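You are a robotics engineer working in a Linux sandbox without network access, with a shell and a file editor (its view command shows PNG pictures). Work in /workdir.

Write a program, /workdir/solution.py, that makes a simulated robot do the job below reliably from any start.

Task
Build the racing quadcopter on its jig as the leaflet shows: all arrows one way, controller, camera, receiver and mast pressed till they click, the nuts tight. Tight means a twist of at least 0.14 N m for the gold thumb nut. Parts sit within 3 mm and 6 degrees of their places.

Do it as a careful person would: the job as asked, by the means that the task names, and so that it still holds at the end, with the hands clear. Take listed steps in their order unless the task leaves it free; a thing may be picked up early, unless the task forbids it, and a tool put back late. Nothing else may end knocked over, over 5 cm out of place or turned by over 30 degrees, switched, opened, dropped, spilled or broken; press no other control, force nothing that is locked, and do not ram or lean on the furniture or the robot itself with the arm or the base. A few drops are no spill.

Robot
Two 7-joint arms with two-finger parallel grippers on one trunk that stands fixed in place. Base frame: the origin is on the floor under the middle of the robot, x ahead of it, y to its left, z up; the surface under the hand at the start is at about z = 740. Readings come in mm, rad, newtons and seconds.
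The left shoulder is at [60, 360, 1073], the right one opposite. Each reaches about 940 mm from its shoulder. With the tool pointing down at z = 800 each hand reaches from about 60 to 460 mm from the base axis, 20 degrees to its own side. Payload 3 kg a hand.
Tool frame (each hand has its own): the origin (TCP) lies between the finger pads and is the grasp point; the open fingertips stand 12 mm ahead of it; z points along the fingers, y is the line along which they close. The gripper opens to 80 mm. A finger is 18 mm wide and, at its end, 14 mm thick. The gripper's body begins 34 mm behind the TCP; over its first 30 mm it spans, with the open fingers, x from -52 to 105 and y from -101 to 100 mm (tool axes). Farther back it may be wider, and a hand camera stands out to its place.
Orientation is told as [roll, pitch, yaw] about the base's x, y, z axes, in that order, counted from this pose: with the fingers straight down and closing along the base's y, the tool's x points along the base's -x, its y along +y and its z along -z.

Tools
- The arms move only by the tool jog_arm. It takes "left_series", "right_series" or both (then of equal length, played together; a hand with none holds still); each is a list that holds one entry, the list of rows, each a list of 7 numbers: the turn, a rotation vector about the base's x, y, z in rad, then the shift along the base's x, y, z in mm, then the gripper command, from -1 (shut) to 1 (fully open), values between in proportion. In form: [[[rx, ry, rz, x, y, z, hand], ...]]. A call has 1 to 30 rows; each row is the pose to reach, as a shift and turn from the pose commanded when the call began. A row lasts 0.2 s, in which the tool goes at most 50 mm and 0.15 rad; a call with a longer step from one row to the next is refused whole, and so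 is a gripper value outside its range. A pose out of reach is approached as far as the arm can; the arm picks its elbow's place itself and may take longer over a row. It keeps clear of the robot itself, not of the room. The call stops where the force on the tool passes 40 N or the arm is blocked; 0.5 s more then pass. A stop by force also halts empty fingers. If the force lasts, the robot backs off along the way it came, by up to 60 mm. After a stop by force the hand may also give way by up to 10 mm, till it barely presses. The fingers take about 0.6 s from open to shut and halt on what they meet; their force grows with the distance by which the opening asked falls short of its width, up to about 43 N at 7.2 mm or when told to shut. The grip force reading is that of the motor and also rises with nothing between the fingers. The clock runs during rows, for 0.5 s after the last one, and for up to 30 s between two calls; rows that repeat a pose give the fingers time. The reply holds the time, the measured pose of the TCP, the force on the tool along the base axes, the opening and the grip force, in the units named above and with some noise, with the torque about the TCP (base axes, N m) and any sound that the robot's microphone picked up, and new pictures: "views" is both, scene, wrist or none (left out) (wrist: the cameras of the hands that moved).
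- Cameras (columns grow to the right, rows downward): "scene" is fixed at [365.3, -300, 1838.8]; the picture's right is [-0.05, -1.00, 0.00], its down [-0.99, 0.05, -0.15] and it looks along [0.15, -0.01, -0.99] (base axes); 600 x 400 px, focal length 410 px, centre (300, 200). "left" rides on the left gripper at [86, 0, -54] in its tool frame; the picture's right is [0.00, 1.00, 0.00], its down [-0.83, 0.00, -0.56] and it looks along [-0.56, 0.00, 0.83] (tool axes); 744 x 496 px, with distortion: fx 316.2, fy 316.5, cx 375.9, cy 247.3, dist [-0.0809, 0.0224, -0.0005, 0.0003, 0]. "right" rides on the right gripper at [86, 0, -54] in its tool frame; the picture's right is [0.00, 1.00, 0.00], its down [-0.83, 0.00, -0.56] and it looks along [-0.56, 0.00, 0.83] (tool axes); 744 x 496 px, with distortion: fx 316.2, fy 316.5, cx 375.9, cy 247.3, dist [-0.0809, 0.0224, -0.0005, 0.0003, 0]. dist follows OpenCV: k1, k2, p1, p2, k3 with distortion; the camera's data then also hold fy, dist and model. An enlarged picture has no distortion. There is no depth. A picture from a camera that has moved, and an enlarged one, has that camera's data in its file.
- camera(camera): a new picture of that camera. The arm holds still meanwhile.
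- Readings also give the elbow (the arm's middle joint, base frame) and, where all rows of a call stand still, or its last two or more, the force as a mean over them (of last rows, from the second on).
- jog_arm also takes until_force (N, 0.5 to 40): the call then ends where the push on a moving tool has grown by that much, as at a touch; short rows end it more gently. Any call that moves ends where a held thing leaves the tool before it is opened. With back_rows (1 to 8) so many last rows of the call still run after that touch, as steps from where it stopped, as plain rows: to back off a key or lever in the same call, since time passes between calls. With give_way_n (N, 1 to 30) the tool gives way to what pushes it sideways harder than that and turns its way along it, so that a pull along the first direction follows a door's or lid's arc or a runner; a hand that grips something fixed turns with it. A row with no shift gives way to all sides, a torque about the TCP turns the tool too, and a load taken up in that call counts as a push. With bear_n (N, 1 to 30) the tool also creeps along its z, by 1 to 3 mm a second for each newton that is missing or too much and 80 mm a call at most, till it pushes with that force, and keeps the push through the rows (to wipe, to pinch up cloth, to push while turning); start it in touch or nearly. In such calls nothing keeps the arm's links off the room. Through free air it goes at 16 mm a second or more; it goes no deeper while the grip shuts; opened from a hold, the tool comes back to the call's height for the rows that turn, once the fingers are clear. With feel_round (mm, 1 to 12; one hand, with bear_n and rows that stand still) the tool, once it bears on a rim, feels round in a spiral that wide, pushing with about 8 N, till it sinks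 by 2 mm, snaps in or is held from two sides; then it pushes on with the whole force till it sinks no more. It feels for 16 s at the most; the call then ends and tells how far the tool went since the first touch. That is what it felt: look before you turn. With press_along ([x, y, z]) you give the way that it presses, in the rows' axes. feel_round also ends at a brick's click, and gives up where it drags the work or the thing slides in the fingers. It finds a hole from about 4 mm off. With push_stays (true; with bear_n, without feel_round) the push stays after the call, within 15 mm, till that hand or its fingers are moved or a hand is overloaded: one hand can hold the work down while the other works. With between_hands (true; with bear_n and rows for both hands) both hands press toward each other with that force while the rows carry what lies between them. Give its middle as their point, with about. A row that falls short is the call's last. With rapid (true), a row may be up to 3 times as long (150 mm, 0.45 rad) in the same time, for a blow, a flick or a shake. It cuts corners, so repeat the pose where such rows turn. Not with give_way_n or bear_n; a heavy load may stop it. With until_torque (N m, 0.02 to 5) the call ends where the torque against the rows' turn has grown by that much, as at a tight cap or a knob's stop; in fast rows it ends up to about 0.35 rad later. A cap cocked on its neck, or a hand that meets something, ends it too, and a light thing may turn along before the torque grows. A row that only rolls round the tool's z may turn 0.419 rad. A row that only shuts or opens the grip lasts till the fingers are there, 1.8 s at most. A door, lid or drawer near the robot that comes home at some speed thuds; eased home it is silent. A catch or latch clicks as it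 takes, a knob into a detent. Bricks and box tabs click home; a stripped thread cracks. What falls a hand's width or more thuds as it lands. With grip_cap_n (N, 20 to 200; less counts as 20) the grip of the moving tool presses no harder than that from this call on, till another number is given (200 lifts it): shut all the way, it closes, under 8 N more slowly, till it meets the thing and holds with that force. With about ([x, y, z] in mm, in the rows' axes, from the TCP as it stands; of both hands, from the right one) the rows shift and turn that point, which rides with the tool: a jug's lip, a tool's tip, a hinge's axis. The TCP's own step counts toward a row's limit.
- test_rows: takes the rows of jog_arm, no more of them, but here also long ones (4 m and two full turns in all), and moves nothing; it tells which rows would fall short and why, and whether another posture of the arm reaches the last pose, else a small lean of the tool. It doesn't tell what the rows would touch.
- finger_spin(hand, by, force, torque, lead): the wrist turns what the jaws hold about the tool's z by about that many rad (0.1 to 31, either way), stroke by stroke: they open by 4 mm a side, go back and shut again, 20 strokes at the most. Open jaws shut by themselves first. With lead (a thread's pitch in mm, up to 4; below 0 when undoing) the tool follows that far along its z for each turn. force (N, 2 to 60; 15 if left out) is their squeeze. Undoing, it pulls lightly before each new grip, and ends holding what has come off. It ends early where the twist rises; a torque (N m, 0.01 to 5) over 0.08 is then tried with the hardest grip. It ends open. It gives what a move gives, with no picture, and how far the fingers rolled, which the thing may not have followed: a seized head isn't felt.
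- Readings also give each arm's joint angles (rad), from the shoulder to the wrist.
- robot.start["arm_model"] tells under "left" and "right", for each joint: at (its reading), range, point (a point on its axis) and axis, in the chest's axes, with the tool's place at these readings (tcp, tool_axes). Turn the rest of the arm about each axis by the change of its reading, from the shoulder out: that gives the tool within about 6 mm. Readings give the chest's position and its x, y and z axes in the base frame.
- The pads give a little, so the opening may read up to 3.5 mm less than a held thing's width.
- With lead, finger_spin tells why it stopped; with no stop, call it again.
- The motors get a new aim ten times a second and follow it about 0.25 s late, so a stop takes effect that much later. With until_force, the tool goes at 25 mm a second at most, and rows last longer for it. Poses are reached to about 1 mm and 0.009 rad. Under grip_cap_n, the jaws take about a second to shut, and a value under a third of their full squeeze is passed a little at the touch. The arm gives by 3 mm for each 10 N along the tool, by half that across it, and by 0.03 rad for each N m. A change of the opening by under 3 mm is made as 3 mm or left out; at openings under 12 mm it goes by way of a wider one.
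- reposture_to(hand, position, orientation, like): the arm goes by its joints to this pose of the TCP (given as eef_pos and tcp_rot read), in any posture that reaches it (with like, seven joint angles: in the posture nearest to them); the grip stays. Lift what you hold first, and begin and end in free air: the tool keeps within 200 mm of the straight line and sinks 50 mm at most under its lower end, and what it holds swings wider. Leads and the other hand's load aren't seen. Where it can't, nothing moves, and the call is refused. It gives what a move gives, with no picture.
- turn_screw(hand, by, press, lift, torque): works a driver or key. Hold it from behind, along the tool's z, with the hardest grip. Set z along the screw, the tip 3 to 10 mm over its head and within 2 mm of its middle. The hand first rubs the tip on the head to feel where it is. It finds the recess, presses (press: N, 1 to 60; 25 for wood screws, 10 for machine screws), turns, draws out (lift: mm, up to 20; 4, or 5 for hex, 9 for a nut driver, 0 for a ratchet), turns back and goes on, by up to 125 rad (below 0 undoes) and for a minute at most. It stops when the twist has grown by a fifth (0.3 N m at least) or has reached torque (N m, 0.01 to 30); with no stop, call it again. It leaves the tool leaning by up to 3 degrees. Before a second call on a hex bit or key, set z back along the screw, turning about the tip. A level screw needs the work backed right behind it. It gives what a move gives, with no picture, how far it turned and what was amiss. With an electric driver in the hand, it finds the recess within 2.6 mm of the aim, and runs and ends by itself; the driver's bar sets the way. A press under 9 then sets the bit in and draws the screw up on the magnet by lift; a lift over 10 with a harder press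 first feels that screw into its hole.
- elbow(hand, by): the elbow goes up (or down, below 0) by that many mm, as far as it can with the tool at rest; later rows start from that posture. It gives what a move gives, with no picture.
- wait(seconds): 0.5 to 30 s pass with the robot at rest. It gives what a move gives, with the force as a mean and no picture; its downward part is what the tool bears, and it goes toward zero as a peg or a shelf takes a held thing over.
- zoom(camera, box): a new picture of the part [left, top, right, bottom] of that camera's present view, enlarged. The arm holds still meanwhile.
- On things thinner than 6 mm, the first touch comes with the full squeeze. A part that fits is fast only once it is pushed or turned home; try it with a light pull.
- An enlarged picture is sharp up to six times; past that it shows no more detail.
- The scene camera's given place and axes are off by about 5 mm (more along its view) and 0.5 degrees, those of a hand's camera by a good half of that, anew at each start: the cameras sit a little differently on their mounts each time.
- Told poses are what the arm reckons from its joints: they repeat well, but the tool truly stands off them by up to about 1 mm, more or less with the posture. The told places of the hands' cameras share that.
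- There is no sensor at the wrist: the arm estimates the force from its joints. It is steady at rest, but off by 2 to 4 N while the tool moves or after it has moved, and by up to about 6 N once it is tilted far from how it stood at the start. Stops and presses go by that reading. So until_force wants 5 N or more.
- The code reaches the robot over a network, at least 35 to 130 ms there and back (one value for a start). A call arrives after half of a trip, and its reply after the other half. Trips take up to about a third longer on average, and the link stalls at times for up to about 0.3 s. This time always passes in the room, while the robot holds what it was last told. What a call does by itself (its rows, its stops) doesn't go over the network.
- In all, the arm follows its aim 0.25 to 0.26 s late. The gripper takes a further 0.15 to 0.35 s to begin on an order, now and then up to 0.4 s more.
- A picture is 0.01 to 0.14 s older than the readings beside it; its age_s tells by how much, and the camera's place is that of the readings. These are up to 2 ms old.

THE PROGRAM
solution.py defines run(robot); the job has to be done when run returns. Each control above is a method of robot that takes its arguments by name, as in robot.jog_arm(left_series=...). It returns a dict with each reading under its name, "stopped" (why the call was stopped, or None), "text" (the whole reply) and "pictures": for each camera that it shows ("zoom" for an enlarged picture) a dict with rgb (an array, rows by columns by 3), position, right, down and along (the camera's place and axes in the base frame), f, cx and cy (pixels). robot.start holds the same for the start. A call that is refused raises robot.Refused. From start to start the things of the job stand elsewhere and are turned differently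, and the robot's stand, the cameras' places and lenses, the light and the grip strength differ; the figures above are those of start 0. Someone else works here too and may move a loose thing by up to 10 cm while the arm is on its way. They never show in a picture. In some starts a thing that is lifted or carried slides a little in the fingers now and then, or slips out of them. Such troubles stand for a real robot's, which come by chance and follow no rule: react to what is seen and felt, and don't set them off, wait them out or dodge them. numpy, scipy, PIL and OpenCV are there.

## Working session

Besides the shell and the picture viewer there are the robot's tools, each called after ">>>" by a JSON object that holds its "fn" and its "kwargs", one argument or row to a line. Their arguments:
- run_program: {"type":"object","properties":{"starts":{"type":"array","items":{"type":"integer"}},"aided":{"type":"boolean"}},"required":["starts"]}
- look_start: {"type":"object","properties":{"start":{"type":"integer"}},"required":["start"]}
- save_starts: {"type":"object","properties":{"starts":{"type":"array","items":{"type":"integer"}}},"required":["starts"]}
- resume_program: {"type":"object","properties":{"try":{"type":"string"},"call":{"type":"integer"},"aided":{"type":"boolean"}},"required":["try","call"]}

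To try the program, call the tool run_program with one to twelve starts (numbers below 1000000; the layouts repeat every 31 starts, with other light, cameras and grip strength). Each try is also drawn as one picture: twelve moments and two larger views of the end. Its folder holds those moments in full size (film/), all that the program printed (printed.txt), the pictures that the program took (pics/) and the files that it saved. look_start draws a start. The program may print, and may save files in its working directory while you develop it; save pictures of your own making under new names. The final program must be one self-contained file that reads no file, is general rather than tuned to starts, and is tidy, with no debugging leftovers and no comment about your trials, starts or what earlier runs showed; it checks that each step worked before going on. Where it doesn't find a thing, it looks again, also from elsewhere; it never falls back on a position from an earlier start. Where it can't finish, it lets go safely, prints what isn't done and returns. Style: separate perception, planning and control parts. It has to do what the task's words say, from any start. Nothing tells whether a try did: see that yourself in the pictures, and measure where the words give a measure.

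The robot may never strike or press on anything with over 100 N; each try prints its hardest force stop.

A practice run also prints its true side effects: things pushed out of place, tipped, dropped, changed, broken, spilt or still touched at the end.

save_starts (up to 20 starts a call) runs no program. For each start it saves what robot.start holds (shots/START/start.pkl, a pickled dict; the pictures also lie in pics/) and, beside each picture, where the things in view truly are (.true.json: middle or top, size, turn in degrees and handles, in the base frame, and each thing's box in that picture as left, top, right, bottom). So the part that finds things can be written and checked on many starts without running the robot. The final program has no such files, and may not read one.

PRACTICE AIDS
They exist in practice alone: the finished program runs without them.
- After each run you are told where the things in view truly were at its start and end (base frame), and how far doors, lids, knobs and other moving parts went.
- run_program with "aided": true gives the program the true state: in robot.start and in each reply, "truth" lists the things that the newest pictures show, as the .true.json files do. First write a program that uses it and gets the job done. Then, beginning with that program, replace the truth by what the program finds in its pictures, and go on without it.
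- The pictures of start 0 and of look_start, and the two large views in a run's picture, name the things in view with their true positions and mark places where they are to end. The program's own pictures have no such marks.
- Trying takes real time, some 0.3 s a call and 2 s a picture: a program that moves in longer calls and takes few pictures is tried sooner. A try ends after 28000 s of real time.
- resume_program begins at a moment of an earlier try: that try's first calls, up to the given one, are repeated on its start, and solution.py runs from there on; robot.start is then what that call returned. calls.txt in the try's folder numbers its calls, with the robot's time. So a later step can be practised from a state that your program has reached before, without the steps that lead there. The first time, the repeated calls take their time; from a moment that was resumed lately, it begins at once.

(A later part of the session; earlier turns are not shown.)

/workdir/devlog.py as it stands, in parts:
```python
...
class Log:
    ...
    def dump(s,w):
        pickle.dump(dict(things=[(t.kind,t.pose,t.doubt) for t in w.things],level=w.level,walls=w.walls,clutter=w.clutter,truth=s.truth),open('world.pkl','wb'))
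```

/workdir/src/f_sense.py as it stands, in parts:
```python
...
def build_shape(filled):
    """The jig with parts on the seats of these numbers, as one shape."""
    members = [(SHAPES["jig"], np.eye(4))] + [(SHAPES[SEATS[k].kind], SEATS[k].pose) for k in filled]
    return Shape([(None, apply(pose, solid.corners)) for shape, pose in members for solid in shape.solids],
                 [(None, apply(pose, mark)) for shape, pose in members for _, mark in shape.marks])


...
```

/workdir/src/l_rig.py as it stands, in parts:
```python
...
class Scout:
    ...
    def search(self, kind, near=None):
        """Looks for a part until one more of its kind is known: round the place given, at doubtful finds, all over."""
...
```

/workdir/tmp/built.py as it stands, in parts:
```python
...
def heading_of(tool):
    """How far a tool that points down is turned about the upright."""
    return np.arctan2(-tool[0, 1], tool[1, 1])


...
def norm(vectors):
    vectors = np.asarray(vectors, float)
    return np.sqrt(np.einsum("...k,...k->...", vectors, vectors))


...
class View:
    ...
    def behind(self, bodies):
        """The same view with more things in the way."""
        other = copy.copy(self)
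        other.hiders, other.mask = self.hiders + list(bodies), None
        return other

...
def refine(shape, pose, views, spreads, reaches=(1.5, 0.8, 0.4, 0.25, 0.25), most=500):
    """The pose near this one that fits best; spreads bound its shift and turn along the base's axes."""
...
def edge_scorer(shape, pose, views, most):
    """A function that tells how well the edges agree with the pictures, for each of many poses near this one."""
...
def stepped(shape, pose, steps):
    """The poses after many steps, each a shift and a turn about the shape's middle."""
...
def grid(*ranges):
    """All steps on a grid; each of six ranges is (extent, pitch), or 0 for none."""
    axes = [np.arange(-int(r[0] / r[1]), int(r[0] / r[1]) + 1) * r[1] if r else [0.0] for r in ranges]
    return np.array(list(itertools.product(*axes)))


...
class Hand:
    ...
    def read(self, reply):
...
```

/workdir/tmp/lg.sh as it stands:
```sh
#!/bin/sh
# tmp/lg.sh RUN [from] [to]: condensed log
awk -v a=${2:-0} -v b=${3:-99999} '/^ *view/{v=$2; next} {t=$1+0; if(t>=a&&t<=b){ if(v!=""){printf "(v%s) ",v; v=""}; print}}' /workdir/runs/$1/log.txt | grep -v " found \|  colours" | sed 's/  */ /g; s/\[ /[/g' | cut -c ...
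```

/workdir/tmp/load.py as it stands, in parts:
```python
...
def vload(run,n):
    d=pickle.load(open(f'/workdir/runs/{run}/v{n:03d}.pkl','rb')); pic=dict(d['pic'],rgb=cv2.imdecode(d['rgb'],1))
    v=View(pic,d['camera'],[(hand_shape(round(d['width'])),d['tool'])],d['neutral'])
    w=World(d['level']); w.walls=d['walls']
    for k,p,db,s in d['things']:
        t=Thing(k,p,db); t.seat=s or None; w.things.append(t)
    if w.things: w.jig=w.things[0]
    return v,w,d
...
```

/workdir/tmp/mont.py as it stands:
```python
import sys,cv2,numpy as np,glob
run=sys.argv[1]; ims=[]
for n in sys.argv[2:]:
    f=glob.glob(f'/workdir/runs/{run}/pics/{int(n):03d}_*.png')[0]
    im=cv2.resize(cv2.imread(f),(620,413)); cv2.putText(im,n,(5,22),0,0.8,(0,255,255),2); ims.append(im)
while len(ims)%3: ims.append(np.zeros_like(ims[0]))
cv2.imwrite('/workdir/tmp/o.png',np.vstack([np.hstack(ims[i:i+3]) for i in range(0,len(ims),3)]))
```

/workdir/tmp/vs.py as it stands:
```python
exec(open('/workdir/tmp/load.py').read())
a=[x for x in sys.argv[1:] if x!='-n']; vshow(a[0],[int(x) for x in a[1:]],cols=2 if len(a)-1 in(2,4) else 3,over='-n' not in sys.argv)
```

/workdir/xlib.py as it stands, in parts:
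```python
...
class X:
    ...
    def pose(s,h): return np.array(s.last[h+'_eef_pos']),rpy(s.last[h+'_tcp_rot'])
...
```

View /workdir/tmp/o.png

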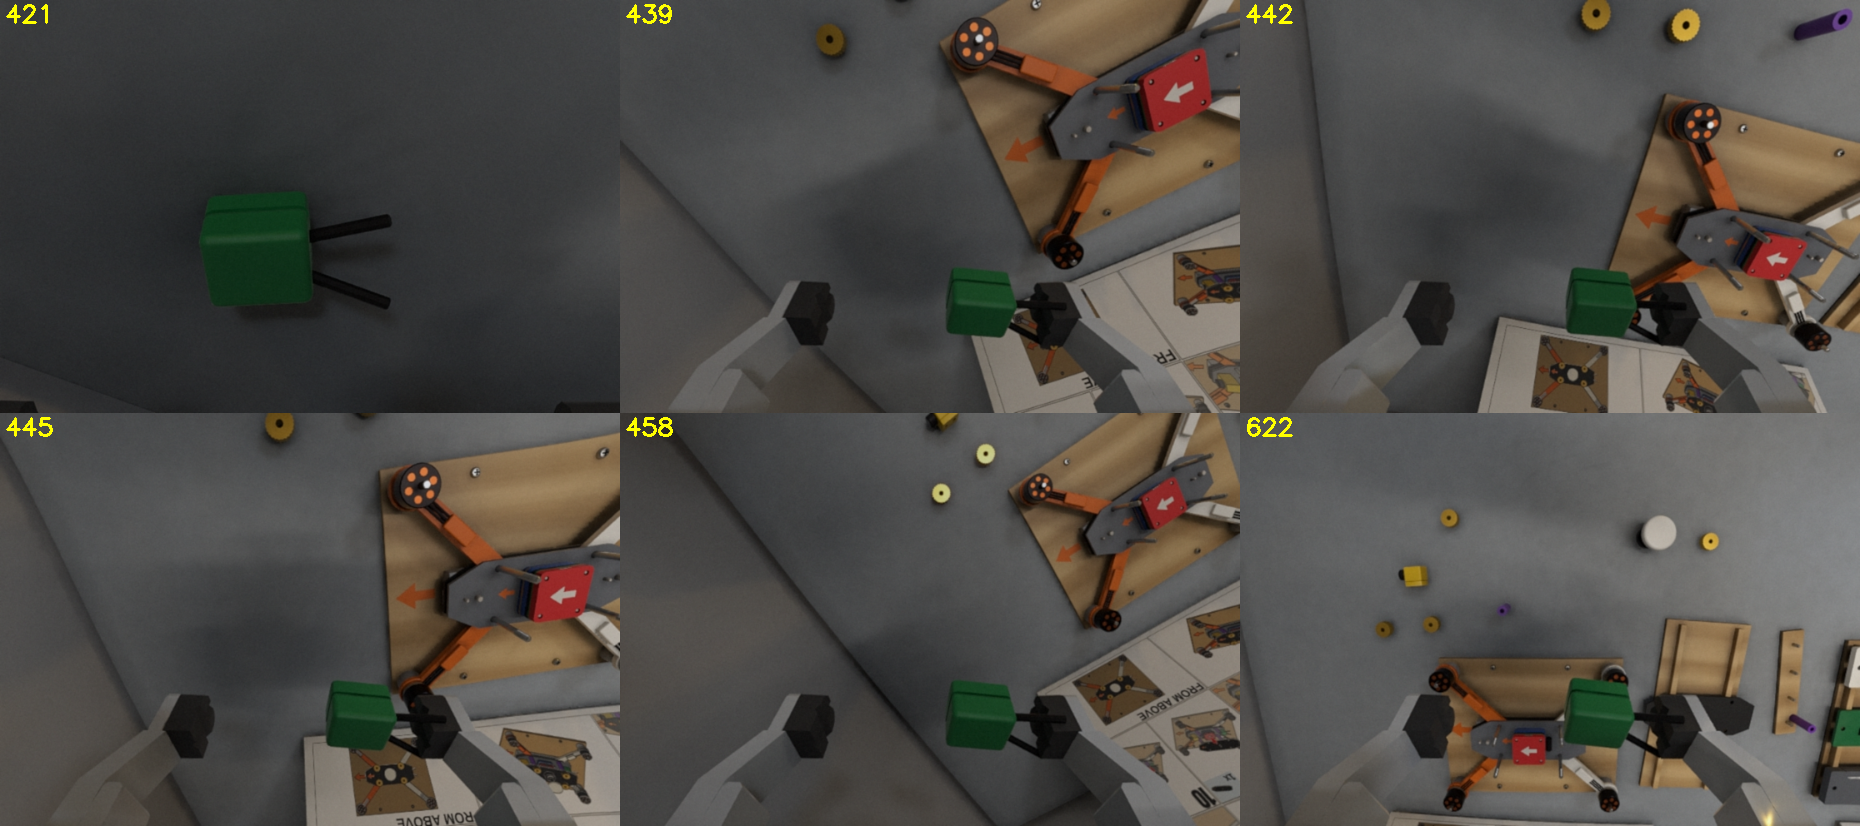

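```bash
cd /workdir && grep -n "receiver" runs/032_start177/log.txt | grep -v "close\|held" | cut -c1-170 | head -30; W=150 tmp/lg.sh 032_start177 890 990 | head -50
```

```text
24:  32.3 found receiver [ 877. -642.  748.] 0.7 0
59:  96.4 tidy receiver [ 877. -642.  748.]
61: 102.9 found receiver [ 877. -642.  748.] 0.73 0
62: 102.9 review receiver False False
63: 102.9 tidy receiver [ 877. -642.  748.]
64: 102.9 blocked receiver [ 877. -642.  748.] []
77: 127.5 stroke receiver [ 877. -642.  748.] [-108.   37.    0.] 21 686
81: 148.9 find again receiver [ 770. -605.  748.]
85: 162.2 stock gone [] missing ['receiver']
86: 162.2 found receiver [ 779. -608.  748.] 0.71 0
237: 483.5 inspect receiver 0.86 [ 0.14  0.44  0.03 -0.   -0.01 -0.67]
238: 485.0 take receiver right skew [-8.  1.  8.] 2.5 [ 779.44 -608.17  755.05] 0 -60 682
240: 494.2 set down receiver [ 703.22 -469.94  739.77] 0 -60
241: 499.9 find again receiver [ 710. -465.  748.]
245: 508.3 stock gone [] missing ['receiver']
246: 508.3 found receiver [ 783. -372.  767.] 0.37 11
247: 508.3 found receiver [ 784. -372.  767.] 0.38 4
250: 530.5 stock gone [] missing ['receiver']
251: 530.5 found receiver [ 865. -310.  749.] 0.27 2
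252: 530.5 found receiver [ 860. -307.  757.] 0.3 37
255: 542.0 stock gone [] missing ['receiver']
263: 566.6 stock gone [] missing ['receiver']
264: 566.6 found receiver [710. 183. 748.] 0.42 0
265: 566.6 found receiver [712. 182. 746.] 0.46 31
268: 596.4 stock gone [] missing ['receiver']
269: 596.4 found receiver [719. 238. 760.] 0.39 115
270: 596.4 found receiver [714. 277. 755.] 0.35 37
273: 610.2 stock gone [] missing ['receiver']
274: 610.2 found receiver [691. 250. 748.] 0.35 0
275: 610.2 found receiver [691. 259. 751.] 0.35 0
(v119) 895.7 stock gone [] missing ['receiver']
 915.0 refused left [390. -159. 837.] [271. -271. 792.]
 917.1 refused left [274. -268. 794.] [311. -391. 792.]
 918.1 travel left True [276. -272. 794.] [311. -391. 792.]
 920.1 refused left [277. -272. 809.] [307. -390. 788.]
 922.0 travel left True [298. -335. 796.] [307. -390. 788.]
(v120) 934.1 close receiver 0.88 0.87 89.7
 934.1 close receiver 0.46 0.47 93.6
 934.1 inspect receiver 0.87 [0.23 0.62 0.03 -0.01 0.01 1.82]
 935.7 take receiver right relay [0 0 9] 0.39 [348.95 -404.74 758.41] 15 -18 276
 940.7 gripped 18.8 18.8
(v121) 942.8 held receiver 0.89 [-0.17 0.04 0.25 0.36 0.25 0.35] 0.89 [-0.26 0. 0.31 0.4 0.29 0.44]
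(v122) 945.6 held receiver 0.88 [-0.03 0.03 -0. -0.16 -0.08 0.06] 0.88 [-0.02 0.03 -0.01 -0.17 -0.09 0.07]
 945.6 set down receiver [527.78 -232.82 750.67] 14 -18
(v123) 959.8 close receiver 0.82 0.79 89.4
 959.8 close receiver 0.44 0.39 88.7
 959.8 inspect receiver 0.79 [0.33 -0.29 0.01 -0.01 -0. -0.45]
 959.8 close standoff 0.89 0.89 0.2
 961.4 take receiver right relay [0 0 9] 1.28 [516.49 -229.08 759.5 ] 49 161 346
 966.4 gripped 18.8 18.8
(v124) 968.5 held receiver 0.82 [-0. 0.04 -0.25 -0.06 -1.6 0.04] 0.89 [1.92 -0.15 -1.8 0.49 -1.7 0.66]
(v125) 977.2 held receiver 0.89 [0.1 -0.01 0.19 0.07 1.21 -0.07] 0.9 [5.41 -0.01 -3.44 0.01 1.25 -0.41]
 977.2 set down receiver [518.33 -222.1 739.77] -27 101
(v126) 987.7 close receiver 0.91 0.9 0.5
 987.7 close receiver 0.55 0.52 178.6
 987.7 inspect receiver 0.9 [-0.55 2.97 -0.09 -0.01 -0. -0.19]
 989.1 take receiver right direct [0 0 9] 0.0 [517.79 -219.12 755.68] 0 101 406
```

```bash
cd /workdir && grep -n "camera" runs/032_start179/log.txt | grep -v "close\|held" | cut -c1-170 | head -30; W=170 tmp/lg.sh 032_start179 1180 1320 | head -70
```

```text
25:  33.1 found camera [ 932. -491.  748.] 0.71 92
35:  33.1 tidy camera [ 932. -491.  748.]
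40:  55.5 inspect camera 0.97 [ -10.55   21.97    3.43 -166.66  -59.89   -2.96]
41:  57.3 take camera right skew [ 0. -0. 12.] 4.28 [ 921.87 -492.47  760.38] 49 -180 701
43:  71.1 set down camera [ 660.79 -409.48  748.58] 49 90
44:  76.5 find again camera [ 652. -418.  749.]
48:  85.9 stock gone [] missing ['camera']
49:  85.9 found camera [ 657. -423.  749.] 0.81 90
240: 487.0 inspect camera 0.95 [-1.31 -1.2   0.55 -0.   -0.   -0.04]
241: 488.4 take camera right relay [ 4.  0. 14.] 1.68 [ 653.59 -424.34  755.55] -26 2 460
247: 503.4 set down camera [ 675.55 -365.5   739.08] 51 -118
252: 514.9 inspect camera 0.89 [ 1.18 -0.63  0.1   0.01 -0.01 -0.48]
253: 516.1 take camera right direct [ 0.  0. 14.] 0.0 [ 676.73 -366.13  760.67] 0 -29 539
262: 541.0 SEATED camera
(v97) 1183.2 SEATED nut
(v98) 1189.7 close nut 0.84 0.82 1.5
1189.7 close nut 0.5 0.31 170.5
1189.7 inspect nut 0.82 [-1.1 -0.25 -0.16 0. -0. 1.42]
1191.0 take nut right direct [0. 0. 8.] 0.0 [493.27 53.01 753.6 ] 0 -65 523
1195.7 gripped 19.9 20.2
(v99) 1197.8 held nut 0.72 [-1.6 -0.06 -0.7 0.75 -0.09 -0.03] 0.8 [1.4 -0.53 -2.59 2.91 1.08 -0. ]
(v100) 1207.9 held nut 0.84 [-0.04 -0.04 0.1 0.02 0.11 -0. ] 0.85 [-0.13 -0.06 0.17 0.12 0.13 -0.03]
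1207.9 build 0.47 [-0.75 3.78 -0.13 0. -0.02 0.03]
1214.6 down [0.03 -0.56 9.68 0.17 0.05 -0.23] [-0.2 0.7 0.9]
1214.6 no entry nut 9.7
(v101) 1216.9 held nut 0.81 [-0.27 -0.12 -0.01 -0.28 0.8 0.03] 0.86 [-0.52 0.3 0.26 -2.29 1.41 0.05]
1216.9 build 0.51 [-2.62 3.21 0.3 0.04 -0.03 0.2 ]
1228.2 felt nut [-1.09 -0.27 9.01] stopped in row 2 (right hand): it sank and bears again, or is held from two sides; the commanded pose is now the measured one
1228.2 down [0. 0. 9.01 0.35 -0.85 -0.52] [0.5 0.4 -0.1]
1228.2 no entry nut 9.0
(v102) 1230.5 held nut 0.33 [-0. 0.17 0.13 0.01 0.26 0.01] 0.89 [3. 0.09 -0.5 0.48 18.65 0.01]
1230.5 build 0.5 [-2.46 3.31 0.23 0.03 -0.03 0.16]
1247.5 felt nut [1.82 -4.78 6.3 ] stopped in row 2 (right hand): it sank and bears again, or is held from two sides; the commanded pose is now the measured one
1247.5 down [0. 0. 6.3 0.03 -0.32 -0.31] [0. -0.2 0.3]
1247.5 no entry nut 6.3
(v103) 1250.0 held nut 0.93 [-0.13 0.01 0.09 -0.09 -0.01 0.06] 0.93 [-0.24 0.03 0.16 -0.21 -0.04 0.04]
1250.0 build 0.58 [-1.44 2.95 0.09 -0. 0.01 0.4 ]
1266.5 felt nut [0.04 8.79 2.64] stopped in row 2 (right hand): it sank and bears again, or is held from two sides; the commanded pose is now the measured one
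1266.5 down [0. 0. 2.64 -0.99 0.47 0.27] [-0.2 0.1 1. ]
1270.9 nut 18.9 [-1.31 12.35 18.62]
1291.8 spun [-1.51 -1.15 14.02] the grip shut on nothing
1291.8 not tight the grip shut on nothing
1295.8 nut 0.0 [-2.01 11.75 15.62]
1299.1 not seated nut
1299.1 find again nut [724. -128. 807.]
(v106) 1308.6 stock gone [] missing ['nut']
1308.6 tidy nut [828. -57. 745.]
1308.6 blocked nut [828. -57. 745.] []
1308.6 tidy nut [828. -57. 745.]
1308.6 blocked nut [828. -57. 745.] []
1308.6 tidy nut [828. -57. 745.]
1308.6 blocked nut [828. -57. 745.] []
1308.6 tidy nut [828. -57. 745.]
1308.6 blocked nut [828. -57. 745.] []
1308.6 tidy nut [828. -57. 745.]
1308.6 blocked nut [828. -57. 745.] []
1308.6 tidy nut [828. -57. 745.]
1308.6 blocked nut [828. -57. 745.] []
1308.6 tidy nut [828. -57. 745.]
1308.6 blocked nut [828. -57. 745.] []
1308.6 tidy nut [828. -57. 745.]
1308.6 blocked nut [828. -57. 745.] []
1308.6 tidy nut [828. -57. 745.]
1308.6 blocked nut [828. -57. 745.] []
1308.6 tidy nut [828. -57. 745.]
1308.6 blocked nut [828. -57. 745.] []
1308.6 tidy nut [828. -57. 745.]
1308.6 blocked nut [828. -57. 745.] []
1308.6 tidy nut [828. -57. 745.]
1308.6 blocked nut [828. -57. 745.] []
1308.6 tidy nut [828. -57. 745.]
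1308.6 blocked nut [828. -57. 745.] []
1308.6 tidy nut [828. -57. 745.]
1308.6 blocked nut [828. -57. 745.] []
1308.6 tidy nut [828. -57. 745.]
1308.6 blocked nut [828. -57. 745.] []
1308.6 tidy nut [828. -57. 745.]
1308.6 blocked nut [828. -57. 745.] []
1308.6 tidy nut [828. -57. 745.]
1308.6 blocked nut [828. -57. 745.] []
1308.6 tidy nut [828. -57. 745.]
1308.6 blocked nut [828. -57. 745.] []
1308.6 blocked nut [828. -57. 745.] []
```

```bash
cd /workdir && grep -n "build" runs/032_start179/log.txt | cut -c1-120 | tail -14; python3 tmp/vs.py 032_start179 96 97 100 101 103 104
```

```text
302: 631.8   build 0.73 [-0.79  0.69  0.85  0.    0.06  0.3 ]
305: 644.0   build 0.78 [-0.91  0.59  0.97 -0.03  0.02  0.59]
318: 662.4   build 0.7 [-0.41  0.34  0.44  0.08  0.    0.04]
321: 673.8   build 0.81 [-0.59  0.04  0.55  0.03  0.01  0.53]
345: 737.1   build 0.65 [-0.69  0.06  0.51  0.02 -0.03  0.28]
348: 748.3   build 0.68 [-0.83 -0.18  0.32  0.03 -0.    0.2 ]
361: 769.9   build 0.78 [-0.69  0.04  0.44  0.03  0.   -0.17]
364: 778.9   build 0.77 [-0.82 -0.21  0.53  0.02  0.02 -0.1 ]
378: 798.9   build 0.84 [-0.09 -0.28  0.33  0.02 -0.03  0.02]
396:1012.4   build 0.67 [-0.96 -0.17  0.33 -0.01  0.   -0.02]
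414:1207.9   build 0.47 [-0.75  3.78 -0.13  0.   -0.02  0.03]
419:1216.9   build 0.51 [-2.62  3.21  0.3   0.04 -0.03  0.2 ]
425:1230.5   build 0.5 [-2.46  3.31  0.23  0.03 -0.03  0.16]
431:1250.0   build 0.58 [-1.44  2.95  0.09 -0.    0.01  0.4 ]Traceback (most recent call last):
  File "/workdir/tmp/vs.py", line 1, in <module>
    exec(open('/workdir/tmp/load.py').read())
    ~~~~^^^^^^^^^^^^^^^^^^^^^^^^^^^^^^^^^^^^^
  File "<string>", line 5, in <module>
  File "/workdir/tmp/mont.py", line 4, in <module>
    f=glob.glob(f'/workdir/runs/{run}/pics/{int(n):03d}_*.png')[0]
      ~~~~~~~~~~~~~~~~~~~~~~~~~~~~~~~~~~~~~~~~~~~~~~~~~~~~~~~~~^^^
IndexError: list index out of range
```

View /workdir/tmp/o.png

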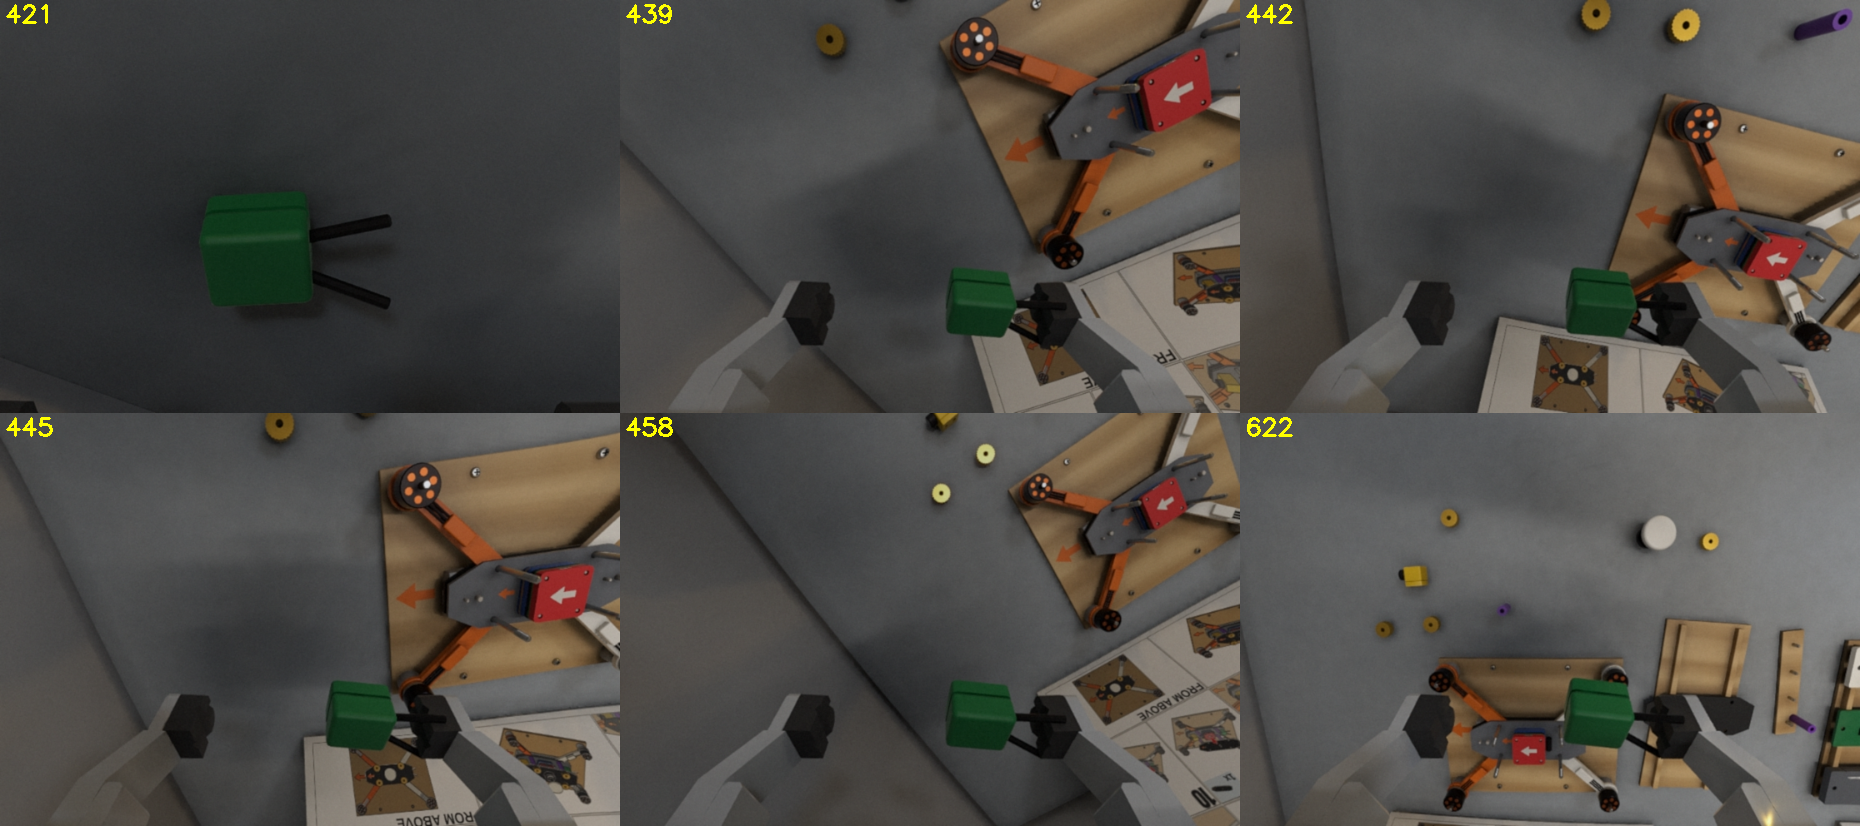

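```bash
cd /workdir && mv tmp/mont.py tmp/pm.py; cat tmp/load.py; cat tmp/vs.py; grep -l "mont" tmp/*.py | head -20; grep -h -o "mont[a-z]*([^)]*)" tmp/*.py | sort | uniq -c | sort -rn | head; ls tmp/__pycache__ 2>/dev/null
```

```text
import sys,pickle,glob,json,time,os
sys.path[:0]=['/workdir/tmp','/workdir']
log=lambda *a:None
for f_ in sorted(glob.glob('/workdir/src/[a-y]_*.py')): exec(compile(open(f_).read(),f_,'exec'))
from mont import montage
np.set_printoptions(suppress=True,precision=2,linewidth=170)
def campose(p):
    T=np.eye(4); R=np.array([p['right'],p['down'],p['along']]).T; u,_,v=np.linalg.svd(R); T[:3,:3]=u@v; T[:3,3]=p['position']; return T
def draw(view,items,most=1500,gamma=.7,scale=1):
    im=(255*(view.rgb[:,:,::-1]/255.)**gamma).astype('u1').copy()
    if scale!=1: im=cv2.resize(im,None,fx=scale,fy=scale,interpolation=cv2.INTER_CUBIC)
    for sh,T in items:
        for p in outline(sh,T,view,most)[1]: cv2.circle(im,tuple((((p+.5)*scale-.5)*16).astype(int)),11,(0,255,0),-1,cv2.LINE_AA,4)
    return im
NAMES={'bottom plate':'bottom plate','orange motor arm':'orange arm','white motor arm':'white arm','grey deck plate':'deck plate','blue power board':'power board','purple standoff':'standoff','top plate':'top plate','red flight controller':'controller','yellow nose camera':'camera','green tail receiver':'receiver','white compass mast':'mast','gold thumb nut':'nut'}
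def truepose(t):
    k=NAMES[t['name']]; return k,shift(*t['centre'])@turn(0,0,t['yaw']*DEG)@(turn(np.pi/2,0,0) if k=='camera' and t['tilt']>80 else np.eye(4))@shift(*-SHAPES[k].middle)
def vload(run,n):
    d=pickle.load(open(f'/workdir/runs/{run}/v{n:03d}.pkl','rb')); pic=dict(d['pic'],rgb=cv2.imdecode(d['rgb'],1))
    v=View(pic,d['camera'],[(hand_shape(round(d['width'])),d['tool'])],d['neutral'])
    w=World(d['level']); w.walls=d['walls']
    for k,p,db,s in d['things']:
        t=Thing(k,p,db); t.seat=s or None; w.things.append(t)
    if w.things: w.jig=w.things[0]
    return v,w,d
def vshow(run,ns,out='tmp/o.png',cols=3,over=True):
    ims=[]
    for n in ns:
        v,w,d=vload(run,n); it=[(t.shape,d['tool']@d['load'][1] if d['load'] and False else t.pose) for t in w.things]
        if d['load']: it.append((SHAPES[d['load'][0]],d['tool']@d['load'][1]))
        im=draw(v,it if over else [],400); im=cv2.resize(im,(620,414),interpolation=cv2.INTER_AREA); cv2.putText(im,str(n),(5,20),0,.7,(0,255,255),2); ims.append(im)
    while len(ims)%cols and len(ims)>cols: ims.append(ims[0]*0)
    cv2.imwrite('/workdir/'+out,np.vstack([np.hstack(ims[i:i+cols]) for i in range(0,len(ims),cols)]))
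exec(open('/workdir/tmp/load.py').read())
a=[x for x in sys.argv[1:] if x!='-n']; vshow(a[0],[int(x) for x in a[1:]],cols=2 if len(a)-1 in(2,4) else 3,over='-n' not in sys.argv)
tmp/balls.py
tmp/det.py
tmp/dims.py
tmp/fing.py
tmp/fit1.py
tmp/fit2.py
tmp/fit3.py
tmp/holes.py
tmp/joint.py
tmp/joint3.py
tmp/joint4.py
tmp/load.py
tmp/mv.py
tmp/rect.py
tmp/sv.py
tmp/top.py
tmp/wall.py
      4 montage(ims,2,'tmp/m.png')
      2 montage(ims,3,'tmp/m.png')
      1 montage(ims[::2]+ims[1::2],3,'tmp/m.png',1.2)
      1 montage(ims[::2]+ims[1::2],3,'tmp/m.png')
      1 montage(ims[:4]+ims[5:],4,'tmp/m.png',0.65)
      1 montage(ims,3,'tmp/m.png',0.75)
      1 montage(ims,2,'tmp/m.png',1)
      1 montage(cl,4,'tmp/m.png')
      1 montage([rect(31,[478,-3,743],-88,90,40,5)
      1 montage([rect(25,[660,-130,756],-90,130,110,3.5)
```

```bash
cd /workdir && cat > tmp/mont.py <<'E'
import cv2,numpy as np
def montage(ims,cols,out,scale=1):
    h=max(i.shape[0] for i in ims); w=max(i.shape[1] for i in ims)
    ims=[np.pad(i,((0,h-i.shape[0]),(0,w-i.shape[1]),(0,0))) for i in ims]
    while len(ims)%cols: ims.append(ims[0]*0)
    im=np.vstack([np.hstack(ims[i:i+cols]) for i in range(0,len(ims),cols)])
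    cv2.imwrite('/workdir/'+out,cv2.resize(im,None,fx=scale,fy=scale,interpolation=cv2.INTER_AREA))
E
python3 tmp/vs.py 032_start179 96 97 100 101 103 104
```

```text
(no output)
```

View /workdir/tmp/o.png

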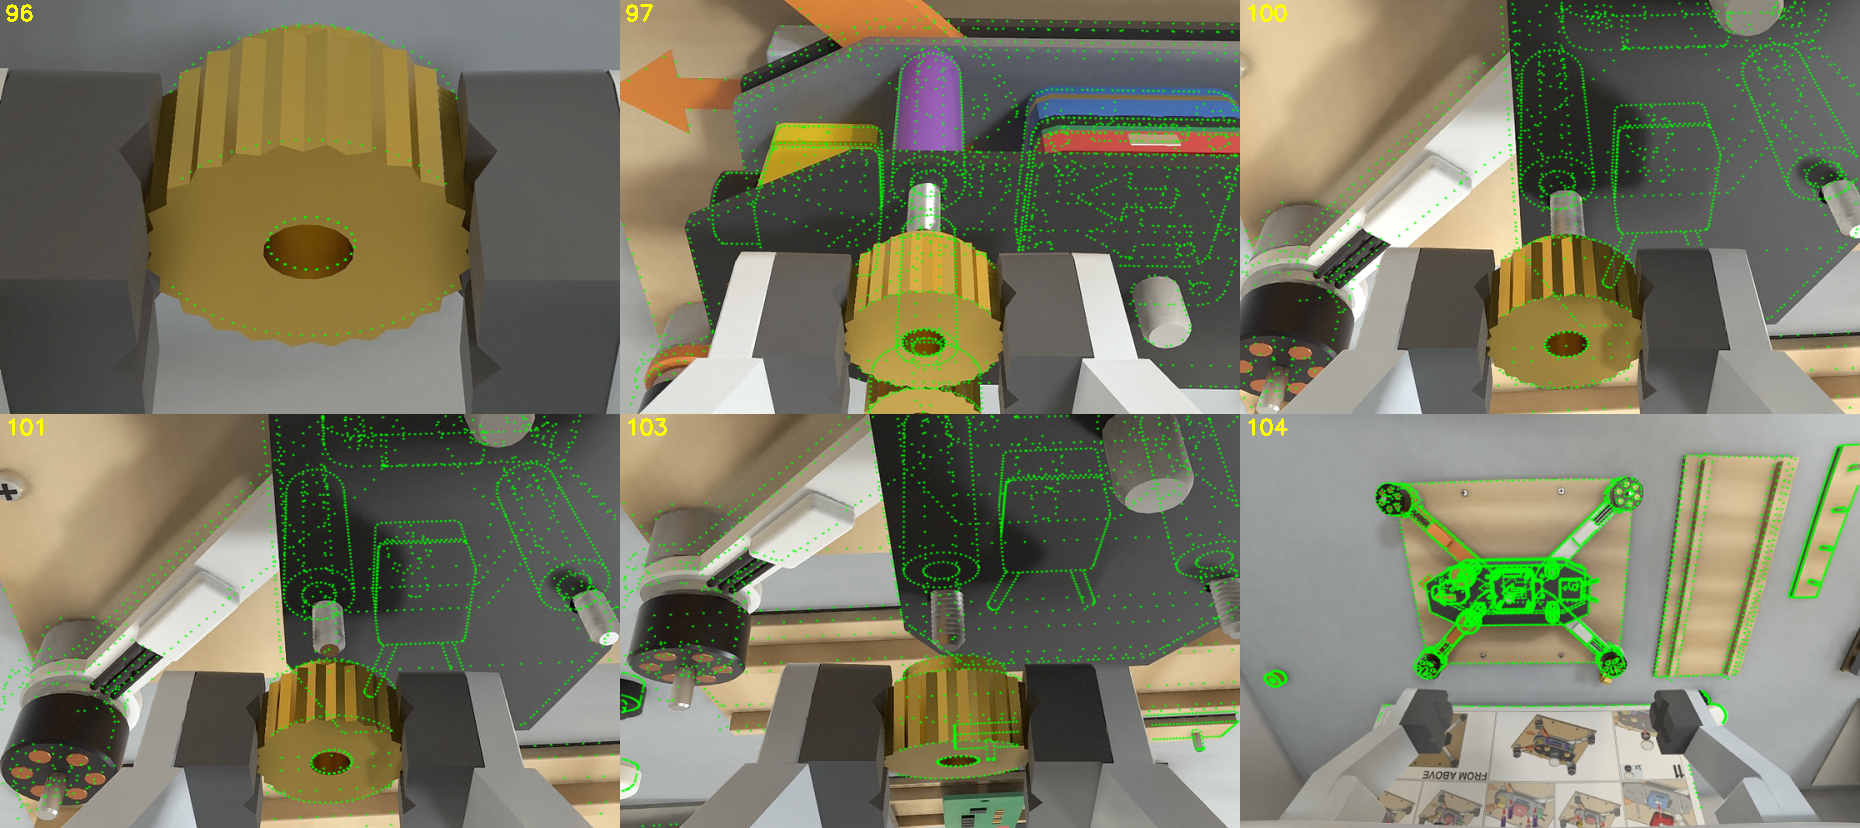

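```bash
cd /workdir && cat > tmp/bf.py <<'E'
import glob,re,numpy as np,collections,pickle
rows=[]
for f in sorted(glob.glob('runs/02[5-9]_*/log.txt')+glob.glob('runs/03*/log.txt')):
    L=open(f).read().split('\n'); view=None
    for i,l in enumerate(L):
        m=re.match(r'\s*view (\d+)',l)
        if m: view=int(m.group(1))
        m=re.search(r'build ([\d.]+) \[(.*)\]',l)
        if m:
            h=re.search(r'held ([a-z ]+) [\d.]',L[i-1])
            if h: rows.append((f.split('/')[1],view,h.group(1),float(m.group(1)),np.array(m.group(2).split(),float),'no entry' in ' '.join(L[i+1:i+4])))
pickle.dump(rows,open('tmp/bf.pkl','wb'))
by=collections.defaultdict(list)
for r in rows: by[r[2]].append(r)
for k,v in by.items():
    d=np.array([np.hypot(*r[4][:2]) for r in v]); s=np.array([r[3] for r in v])
    print(k,len(v),'off',np.percentile(d,[50,90,99,100]).round(2),'score',np.percentile(s,[0,5,50]).round(2),'fail',sum(r[5] for r in v))
for r in rows:
    if np.hypot(*r[4][:2])>2.2 or r[5] and r[0]>'030': print(r[0],r[1],r[2],r[3],r[4][:3],r[5])
E
python3 tmp/bf.py | head -70
```

```text
bottom plate 44 off [0.66 1.06 1.61 1.73] score [0.61 0.89 0.92] fail 1
orange arm 74 off [0.68 1.22 1.72 1.74] score [0.73 0.77 0.84] fail 0
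white arm 72 off [0.94 1.42 1.95 2.02] score [0.7  0.75 0.83] fail 0
deck plate 35 off [0.73 1.29 1.5  1.52] score [0.72 0.74 0.85] fail 0
power board 33 off [0.93 1.54 1.98 2.03] score [0.58 0.6  0.74] fail 0
controller 32 off [1.   1.62 2.18 2.32] score [0.54 0.58 0.7 ] fail 0
receiver 31 off [1.26 1.82 2.4  2.42] score [0.55 0.63 0.77] fail 0
camera 33 off [1.06 1.37 1.77 1.81] score [0.59 0.63 0.75] fail 1
standoff 115 off [1.15 1.64 1.85 1.86] score [0.52 0.64 0.72] fail 0
top plate 27 off [0.87 1.25 1.47 1.52] score [0.72 0.73 0.8 ] fail 0
nut 145 off [1.11 1.81 4.13 5.37] score [0.29 0.57 0.76] fail 48
mast 20 off [0.9  1.27 1.32 1.32] score [0.61 0.61 0.66] fail 0
029_start156 70 receiver 0.77 [ 2.37 -0.02  0.17] False
029_start163 148 nut 0.37 [-4.07  3.5  -0.05] False
029_start163 154 nut 0.39 [ 2.65  0.31 -0.02] True
029_start163 155 nut 0.38 [2.79 0.95 0.08] False
029_start165 105 nut 0.57 [0.86 3.51 0.02] False
030_start164 149 nut 0.72 [ 0.74 -0.    0.43] True
030_start174 71 controller 0.63 [ 2.04  1.11 -0.28] False
030_start174 78 receiver 0.71 [ 2.35  0.57 -0.06] False
032_start177 172 nut 0.81 [ 0.97  0.05 -0.1 ] True
032_start179 100 nut 0.47 [-0.75  3.78 -0.13] True
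032_start179 101 nut 0.51 [-2.62  3.21  0.3 ] True
032_start179 102 nut 0.5 [-2.46  3.31  0.23] True
032_start179 103 nut 0.58 [-1.44  2.95  0.09] False
```

```bash
cd /workdir && cat tmp/wl.py; cat > tmp/bf2.py <<'E'
exec(open('/workdir/tmp/load.py').read())
rows=pickle.load(open('tmp/bf.pkl','rb'))
def only(shape,keep):
    o=copy.copy(shape)
    for n in 'ends sides lengths share points tangents sharp'.split(): setattr(o,n,getattr(shape,n)[keep])
    return o
def fit(shape,pose,view,ext=3.5,most=2500,prior=1e9):
    steps=grid((ext,0.5),(ext,0.5),0,0,0,0); poses=stepped(shape,pose,steps)
    sc=edge_scorer(shape,pose,[view],most)(poses,0.25)*np.exp(-0.5*(norm(steps)/prior)**2)
    f=refine(shape,poses[sc.argmax()],[view],[1,1,0.25,0.001,0.001,0.005],(0.8,0.5,0.3,0.25),most)
    return f
sel=[r for r in rows if r[2]==sys.argv[1] and r[0]>=sys.argv[2]]
bad=[r for r in rows if r[2]==sys.argv[1] and np.hypot(*r[4][:2])>2.2]
for r in bad+sel[::int(sys.argv[3])]:
    v,w,d=vload(r[0],r[1])
    filled=[]
    for k,s in enumerate(SEATS):
        if any(t.seat and norm(t.pose[:3,3]-(w.jig.pose@s.pose)[:3,3])<1 and t.kind==s.kind for t in w.things): filled.append(k)
    sh=build_shape(tuple(filled)); v=v.behind([(SHAPES[d['load'][0]],d['tool']@d['load'][1])])
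    seat=min((s for s in SEATS if s.kind==r[2]),key=lambda s:norm(((w.jig.pose@s.pose)[:3,3]-(d['tool']@d['load'][1])[:3,3])[:2]))
    p=sh.points; firm=only(sh,(p[:,2]<20.7)|(np.abs(p[:,1])<30))
    near=only(sh,norm(p-seat.pose[:3,3]-[0,0,3])<12)
    out=[]
    for s,kw in ((sh,{}),(firm,{}),(firm,dict(prior=5)),(near,dict(prior=5))):
        f=fit(s,w.jig.pose,v,**kw); out.append('%.2f %s'%(f.score,((f.pose-w.jig.pose)@seat.pose)[:3,3].round(1)))
    print(r[0],r[1],round(heading_of(d['tool'])/DEG),' | '.join(out),r[5])
E
export OMP_NUM_THREADS=1; python3 tmp/bf2.py nut 030 3
```

```text
"""wl(run,view) -> mock Job with the world saved at that view"""
import sys; A=sys.argv[1:]; sys.argv=sys.argv[:1]; __name__='x'
exec(open('/workdir/tmp/mock.py').read())
def wl(run,n):
    J=setup(int(run.split('start')[1])%31); v,w0,d=vload(run,n); w=J.world
    w.things=w0.things; w.jig=w.things[0]; w.level,w.walls=w0.level,w0.walls; w.clutter=pickle.load(open(f'runs/{run}/world.pkl','rb'))['clutter']
    for t in w.things:
        if t.seat: t.seat=min([s for s in SEATS if s.kind==t.kind],key=lambda s:norm((w.jig.pose@s.pose-t.pose)[:3,3]))
    return J,w,v,d
029_start163 148 0 0.38 [-3.5  3.4 -0.1] | 0.29 [ 3.3 -3.6  0. ] | 0.30 [-0.  -1.6  0. ] | 0.37 [-0.5  3.7 -0. ] False
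029_start163 154 0 0.40 [2.3 1.5 0. ] | 0.33 [-3.3 -2.  -0. ] | 0.35 [-1.2 -2.6 -0.1] | 0.32 [-0.7 -0.1 -0. ] True
029_start163 155 0 0.34 [2.8 1.2 0.1] | 0.38 [ 1.8  0.9 -0.1] | 0.34 [ 0.6 -0.1  0.1] | 0.35 [ 1.3 -1.   0.1] False
029_start165 105 0 0.58 [0.5 2.8 0.1] | 0.93 [0.5 0.7 0.3] | 0.93 [0.5 0.7 0.3] | 0.94 [0.9 0.8 0. ] False
032_start179 100 90 0.47 [-0.8  3.8 -0.1] | 0.66 [-0.9  0.8  0.2] | 0.66 [-0.9  0.8  0.2] | 0.91 [-0.9  1.   0.1] True
032_start179 101 90 0.51 [-2.8  3.3  0.3] | 0.80 [-0.9  0.5  0.6] | 0.80 [-0.9  0.5  0.6] | 0.72 [-1.3  1.1  0. ] True
032_start179 102 89 0.50 [-2.6  3.3  0.3] | 0.83 [-0.9  0.2  0.8] | 0.83 [-0.9  0.2  0.8] | 0.74 [-1.1  1.   0. ] True
032_start179 103 90 0.58 [-1.7  3.1  0.1] | 0.73 [-0.3  1.7  0.9] | 0.82 [-0.3  1.   1. ] | 0.73 [-0.2  3.1  0.1] False
030_start154 125 1 0.81 [0.4 0.3 0.1] | 0.93 [0.3 0.2 0.2] | 0.93 [0.3 0.2 0.2] | 0.82 [ 0.4  0.  -0. ] False
030_start154 134 0 0.78 [1.1 0.3 0.2] | 0.82 [1.  0.3 0.3] | 0.82 [1.  0.3 0.3] | 0.80 [ 1.4  0.  -0. ] False
030_start164 146 0 0.84 [0.9 0.  0.4] | 0.86 [ 1.1 -0.1  0.3] | 0.86 [ 1.1 -0.1  0.3] | 0.93 [ 1.5 -0.2  0. ] False
030_start167 100 0 0.84 [1.1 0.3 0.3] | 0.94 [1.2 0.3 0.2] | 0.94 [1.2 0.3 0.2] | 0.80 [1.3 0.2 0. ] False
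030_start167 109 0 0.74 [ 0.8 -0.1  0.5] | 0.76 [ 0.7 -0.1  0.5] | 0.76 [ 0.7 -0.1  0.5] | 0.83 [ 1.6 -0.2  0. ] False
030_start168 112 0 0.76 [ 1.5  0.8 -0. ] | 0.85 [1.3 0.4 0.3] | 0.85 [1.3 0.4 0.3] | 0.89 [1.6 0.4 0. ] False
030_start169 114 0 0.70 [ 0.8 -0.  -0.1] | 0.75 [0.6 0.  0.1] | 0.75 [0.6 0.  0.1] | 0.85 [ 0.7 -0.   0. ] False
030_start170 122 0 0.75 [0.9 0.7 0.3] | 0.94 [0.8 0.9 0.4] | 0.94 [0.8 0.9 0.4] | 0.83 [1.2 0.6 0. ] False
030_start170 137 0 0.71 [0.9 0.3 0. ] | 0.73 [0.9 0.3 0. ] | 0.73 [0.9 0.3 0. ] | 0.87 [0.6 0.4 0. ] False
030_start171 130 0 0.83 [ 1.2 -0.1  0.3] | 0.86 [ 1.2 -0.   0.3] | 0.86 [ 1.2 -0.   0.3] | 0.94 [ 1.5 -0.   0.1] False
030_start172 107 0 0.82 [0.7 0.6 0.6] | 0.85 [0.6 0.7 0.6] | 0.85 [0.6 0.7 0.6] | 0.85 [1.2 0.6 0. ] False
030_start173 99 1 0.80 [1.7 0.3 0.3] | 0.81 [1.6 0.1 0.4] | 0.81 [1.6 0.1 0.4] | 0.95 [2.  0.1 0.1] False
030_start173 108 0 0.66 [ 0.9 -0.1  0.5] | 0.70 [ 0.7 -0.2  0.5] | 0.70 [ 0.7 -0.2  0.5] | 0.91 [ 1.8  0.1 -0. ] False
030_start174 127 0 0.80 [ 1.1 -0.2 -0.3] | 0.90 [ 1.3 -0.4 -0.2] | 0.90 [ 1.3 -0.4 -0.2] | 0.92 [ 1.1 -0.3  0. ] False
030_start175 118 0 0.86 [ 1.5 -0.  -0.1] | 0.88 [ 1.5 -0.  -0.1] | 0.88 [ 1.5 -0.  -0.1] | 0.90 [1.4 0.2 0. ] False
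032_start177 166 -1 0.66 [1.2 0.7 0.2] | 0.90 [ 0.8 -0.6  0.1] | 0.90 [ 0.8 -0.6  0.1] | 0.96 [ 0.9 -0.1  0. ] False
032_start177 173 0 0.82 [ 1.  -0.1  0.1] | 0.82 [ 1.  -0.1  0.1] | 0.82 [ 1.  -0.1  0.1] | 0.92 [ 1.1 -0.1  0. ] False
032_start179 97 0 0.67 [-1.  -0.2  0.3] | 0.73 [-1.  -0.2  0.4] | 0.73 [-1.  -0.2  0.4] | 0.90 [-0.2 -0.6  0. ] False
032_start179 102 89 0.50 [-2.6  3.3  0.3] | 0.83 [-0.9  0.2  0.8] | 0.83 [-0.9  0.2  0.8] | 0.74 [-1.1  1.   0. ] True
```

```bash
cd /workdir && awk '{print $1,$2,$4}' runs/031_start179/calls.txt | grep -v "jog_arm\|reposture" | tr '\n' ';' | cut -c1-1500; echo; ls runs/031_start179/pics | grep png | tr '\n' ' '; W=150 tmp/lg.sh 032_start179 30 100 | head -30
```

```text
4 6.4 camera;8 12.0 camera;11 14.8 camera;14 16.9 camera;15 17.0 zoom;19 23.7 camera;22 26.9 camera;25 29.0 camera;28 31.9 camera;29 32.0 zoom;32 50.8 camera;35 53.0 camera;39 61.9 zoom;42 66.6 camera;45 68.7 camera;49 77.3 zoom;57 86.3 zoom;61 91.7 zoom;64 94.2 zoom;73 105.3 camera;76 108.2 camera;80 115.5 zoom;89 125.3 zoom;95 132.2 zoom;104 141.5 zoom;109 147.3 camera;112 149.8 camera;115 153.4 zoom;123 161.4 zoom;127 167.4 zoom;137 179.7 zoom;145 187.7 zoom;147 189.3 zoom;156 199.3 zoom;164 207.6 zoom;171 216.0 zoom;180 227.9 zoom;185 233.8 zoom;193 242.1 zoom;200 250.2 zoom;209 261.6 zoom;214 273.2 zoom;223 283.0 zoom;229 289.6 zoom;238 301.1 zoom;243 307.6 zoom;251 316.4 zoom;257 323.5 zoom;266 335.5 zoom;271 341.2 zoom;279 349.8 zoom;284 355.8 zoom;293 367.3 zoom;298 373.3 camera;301 375.8 camera;304 378.9 zoom;312 387.4 zoom;318 394.0 zoom;327 403.7 zoom;332 409.4 zoom;340 418.1 zoom;347 427.2 zoom;360 442.5 zoom;368 451.3 zoom;375 460.4 zoom;388 477.2 camera;391 479.9 camera;395 488.2 zoom;

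000_left.png 000_right.png 000_scene.png 005_right.png 010_left.png 013_left.png 016_left.png 018_zoom.png 023_right.png 026_right.png 030_right.png 033_right.png 034_zoom.png 038_right.png 041_right.png 046_zoom.png 050_right.png 053_right.png 058_zoom.png 068_zoom.png 073_zoom.png 076_zoom.png 087_left.png 091_left.png 096_zoom.png 106_zoom.png 113_zoom.png 123_zoom.png 129_right.png 132_right.png 136_zoom.png 144_zoom.png 149_zoom.png 160_zoom.png 169_zoom.png 171_zoom.png 181_zoom.png 190_zoom.png 198_zoom.png 208_zoom.png 213_zoom.png 222_zoom.png 229_zoom.png 239_zoom.png 245_zoom.png 254_zoom.png 261_zoom.png 270_zoom.png 276_zoom.png 284_zoom.png 291_zoom.png 300_zoom.png 306_zoom.png 314_zoom.png 320_zoom.png 329_zoom.png 334_right.png 338_right.png 341_zoom.png 349_zoom.png 355_zoom.png 365_zoom.png 370_zoom.png 379_zoom.png 386_zoom.png 400_zoom.png 408_zoom.png 415_zoom.png 429_right.png 432_right.png 437_zoom.png  33.1 missing Counter() [('jig', array([702., -168., 752.])), ('leaflet', array([966., -169., 872.])), ('leaflet', array([964., 655., 872.])), ('rack'
 33.1 tidy camera [932. -491. 748.]
(v11) 55.5 close camera 0.6 0.51 92.1
 55.5 close camera 0.97 0.79 90.1
 55.5 inspect camera 0.97 [-10.55 21.97 3.43 -166.66 -59.89 -2.96]
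 57.3 take camera right skew [0. -0. 12.] 4.28 [921.87 -492.47 760.38] 49 -180 701
 62.0 gripped 23.8 30.1
 71.1 set down camera [660.79 -409.48 748.58] 49 90
 76.5 find again camera [652. -418. 749.]
(v14) 85.9 stock gone [] missing ['camera']
(v15) 94.1 close bottom plate 0.86 0.25 6.2
 94.1 inspect bottom plate 0.86 [0.16 -0.43 -1.06 -1.3 -0.12 0.26]
 94.1 close mast 0.79 0.77 0.3
 95.9 take bottom plate left relay [40 0 42] 2.39 [828.11 157.09 791.94] -15 0 666
```

```bash
cd /workdir && python3 tmp/pm.py 031_start179 38 46 50 58 429 437
```

```text
(no output)
```

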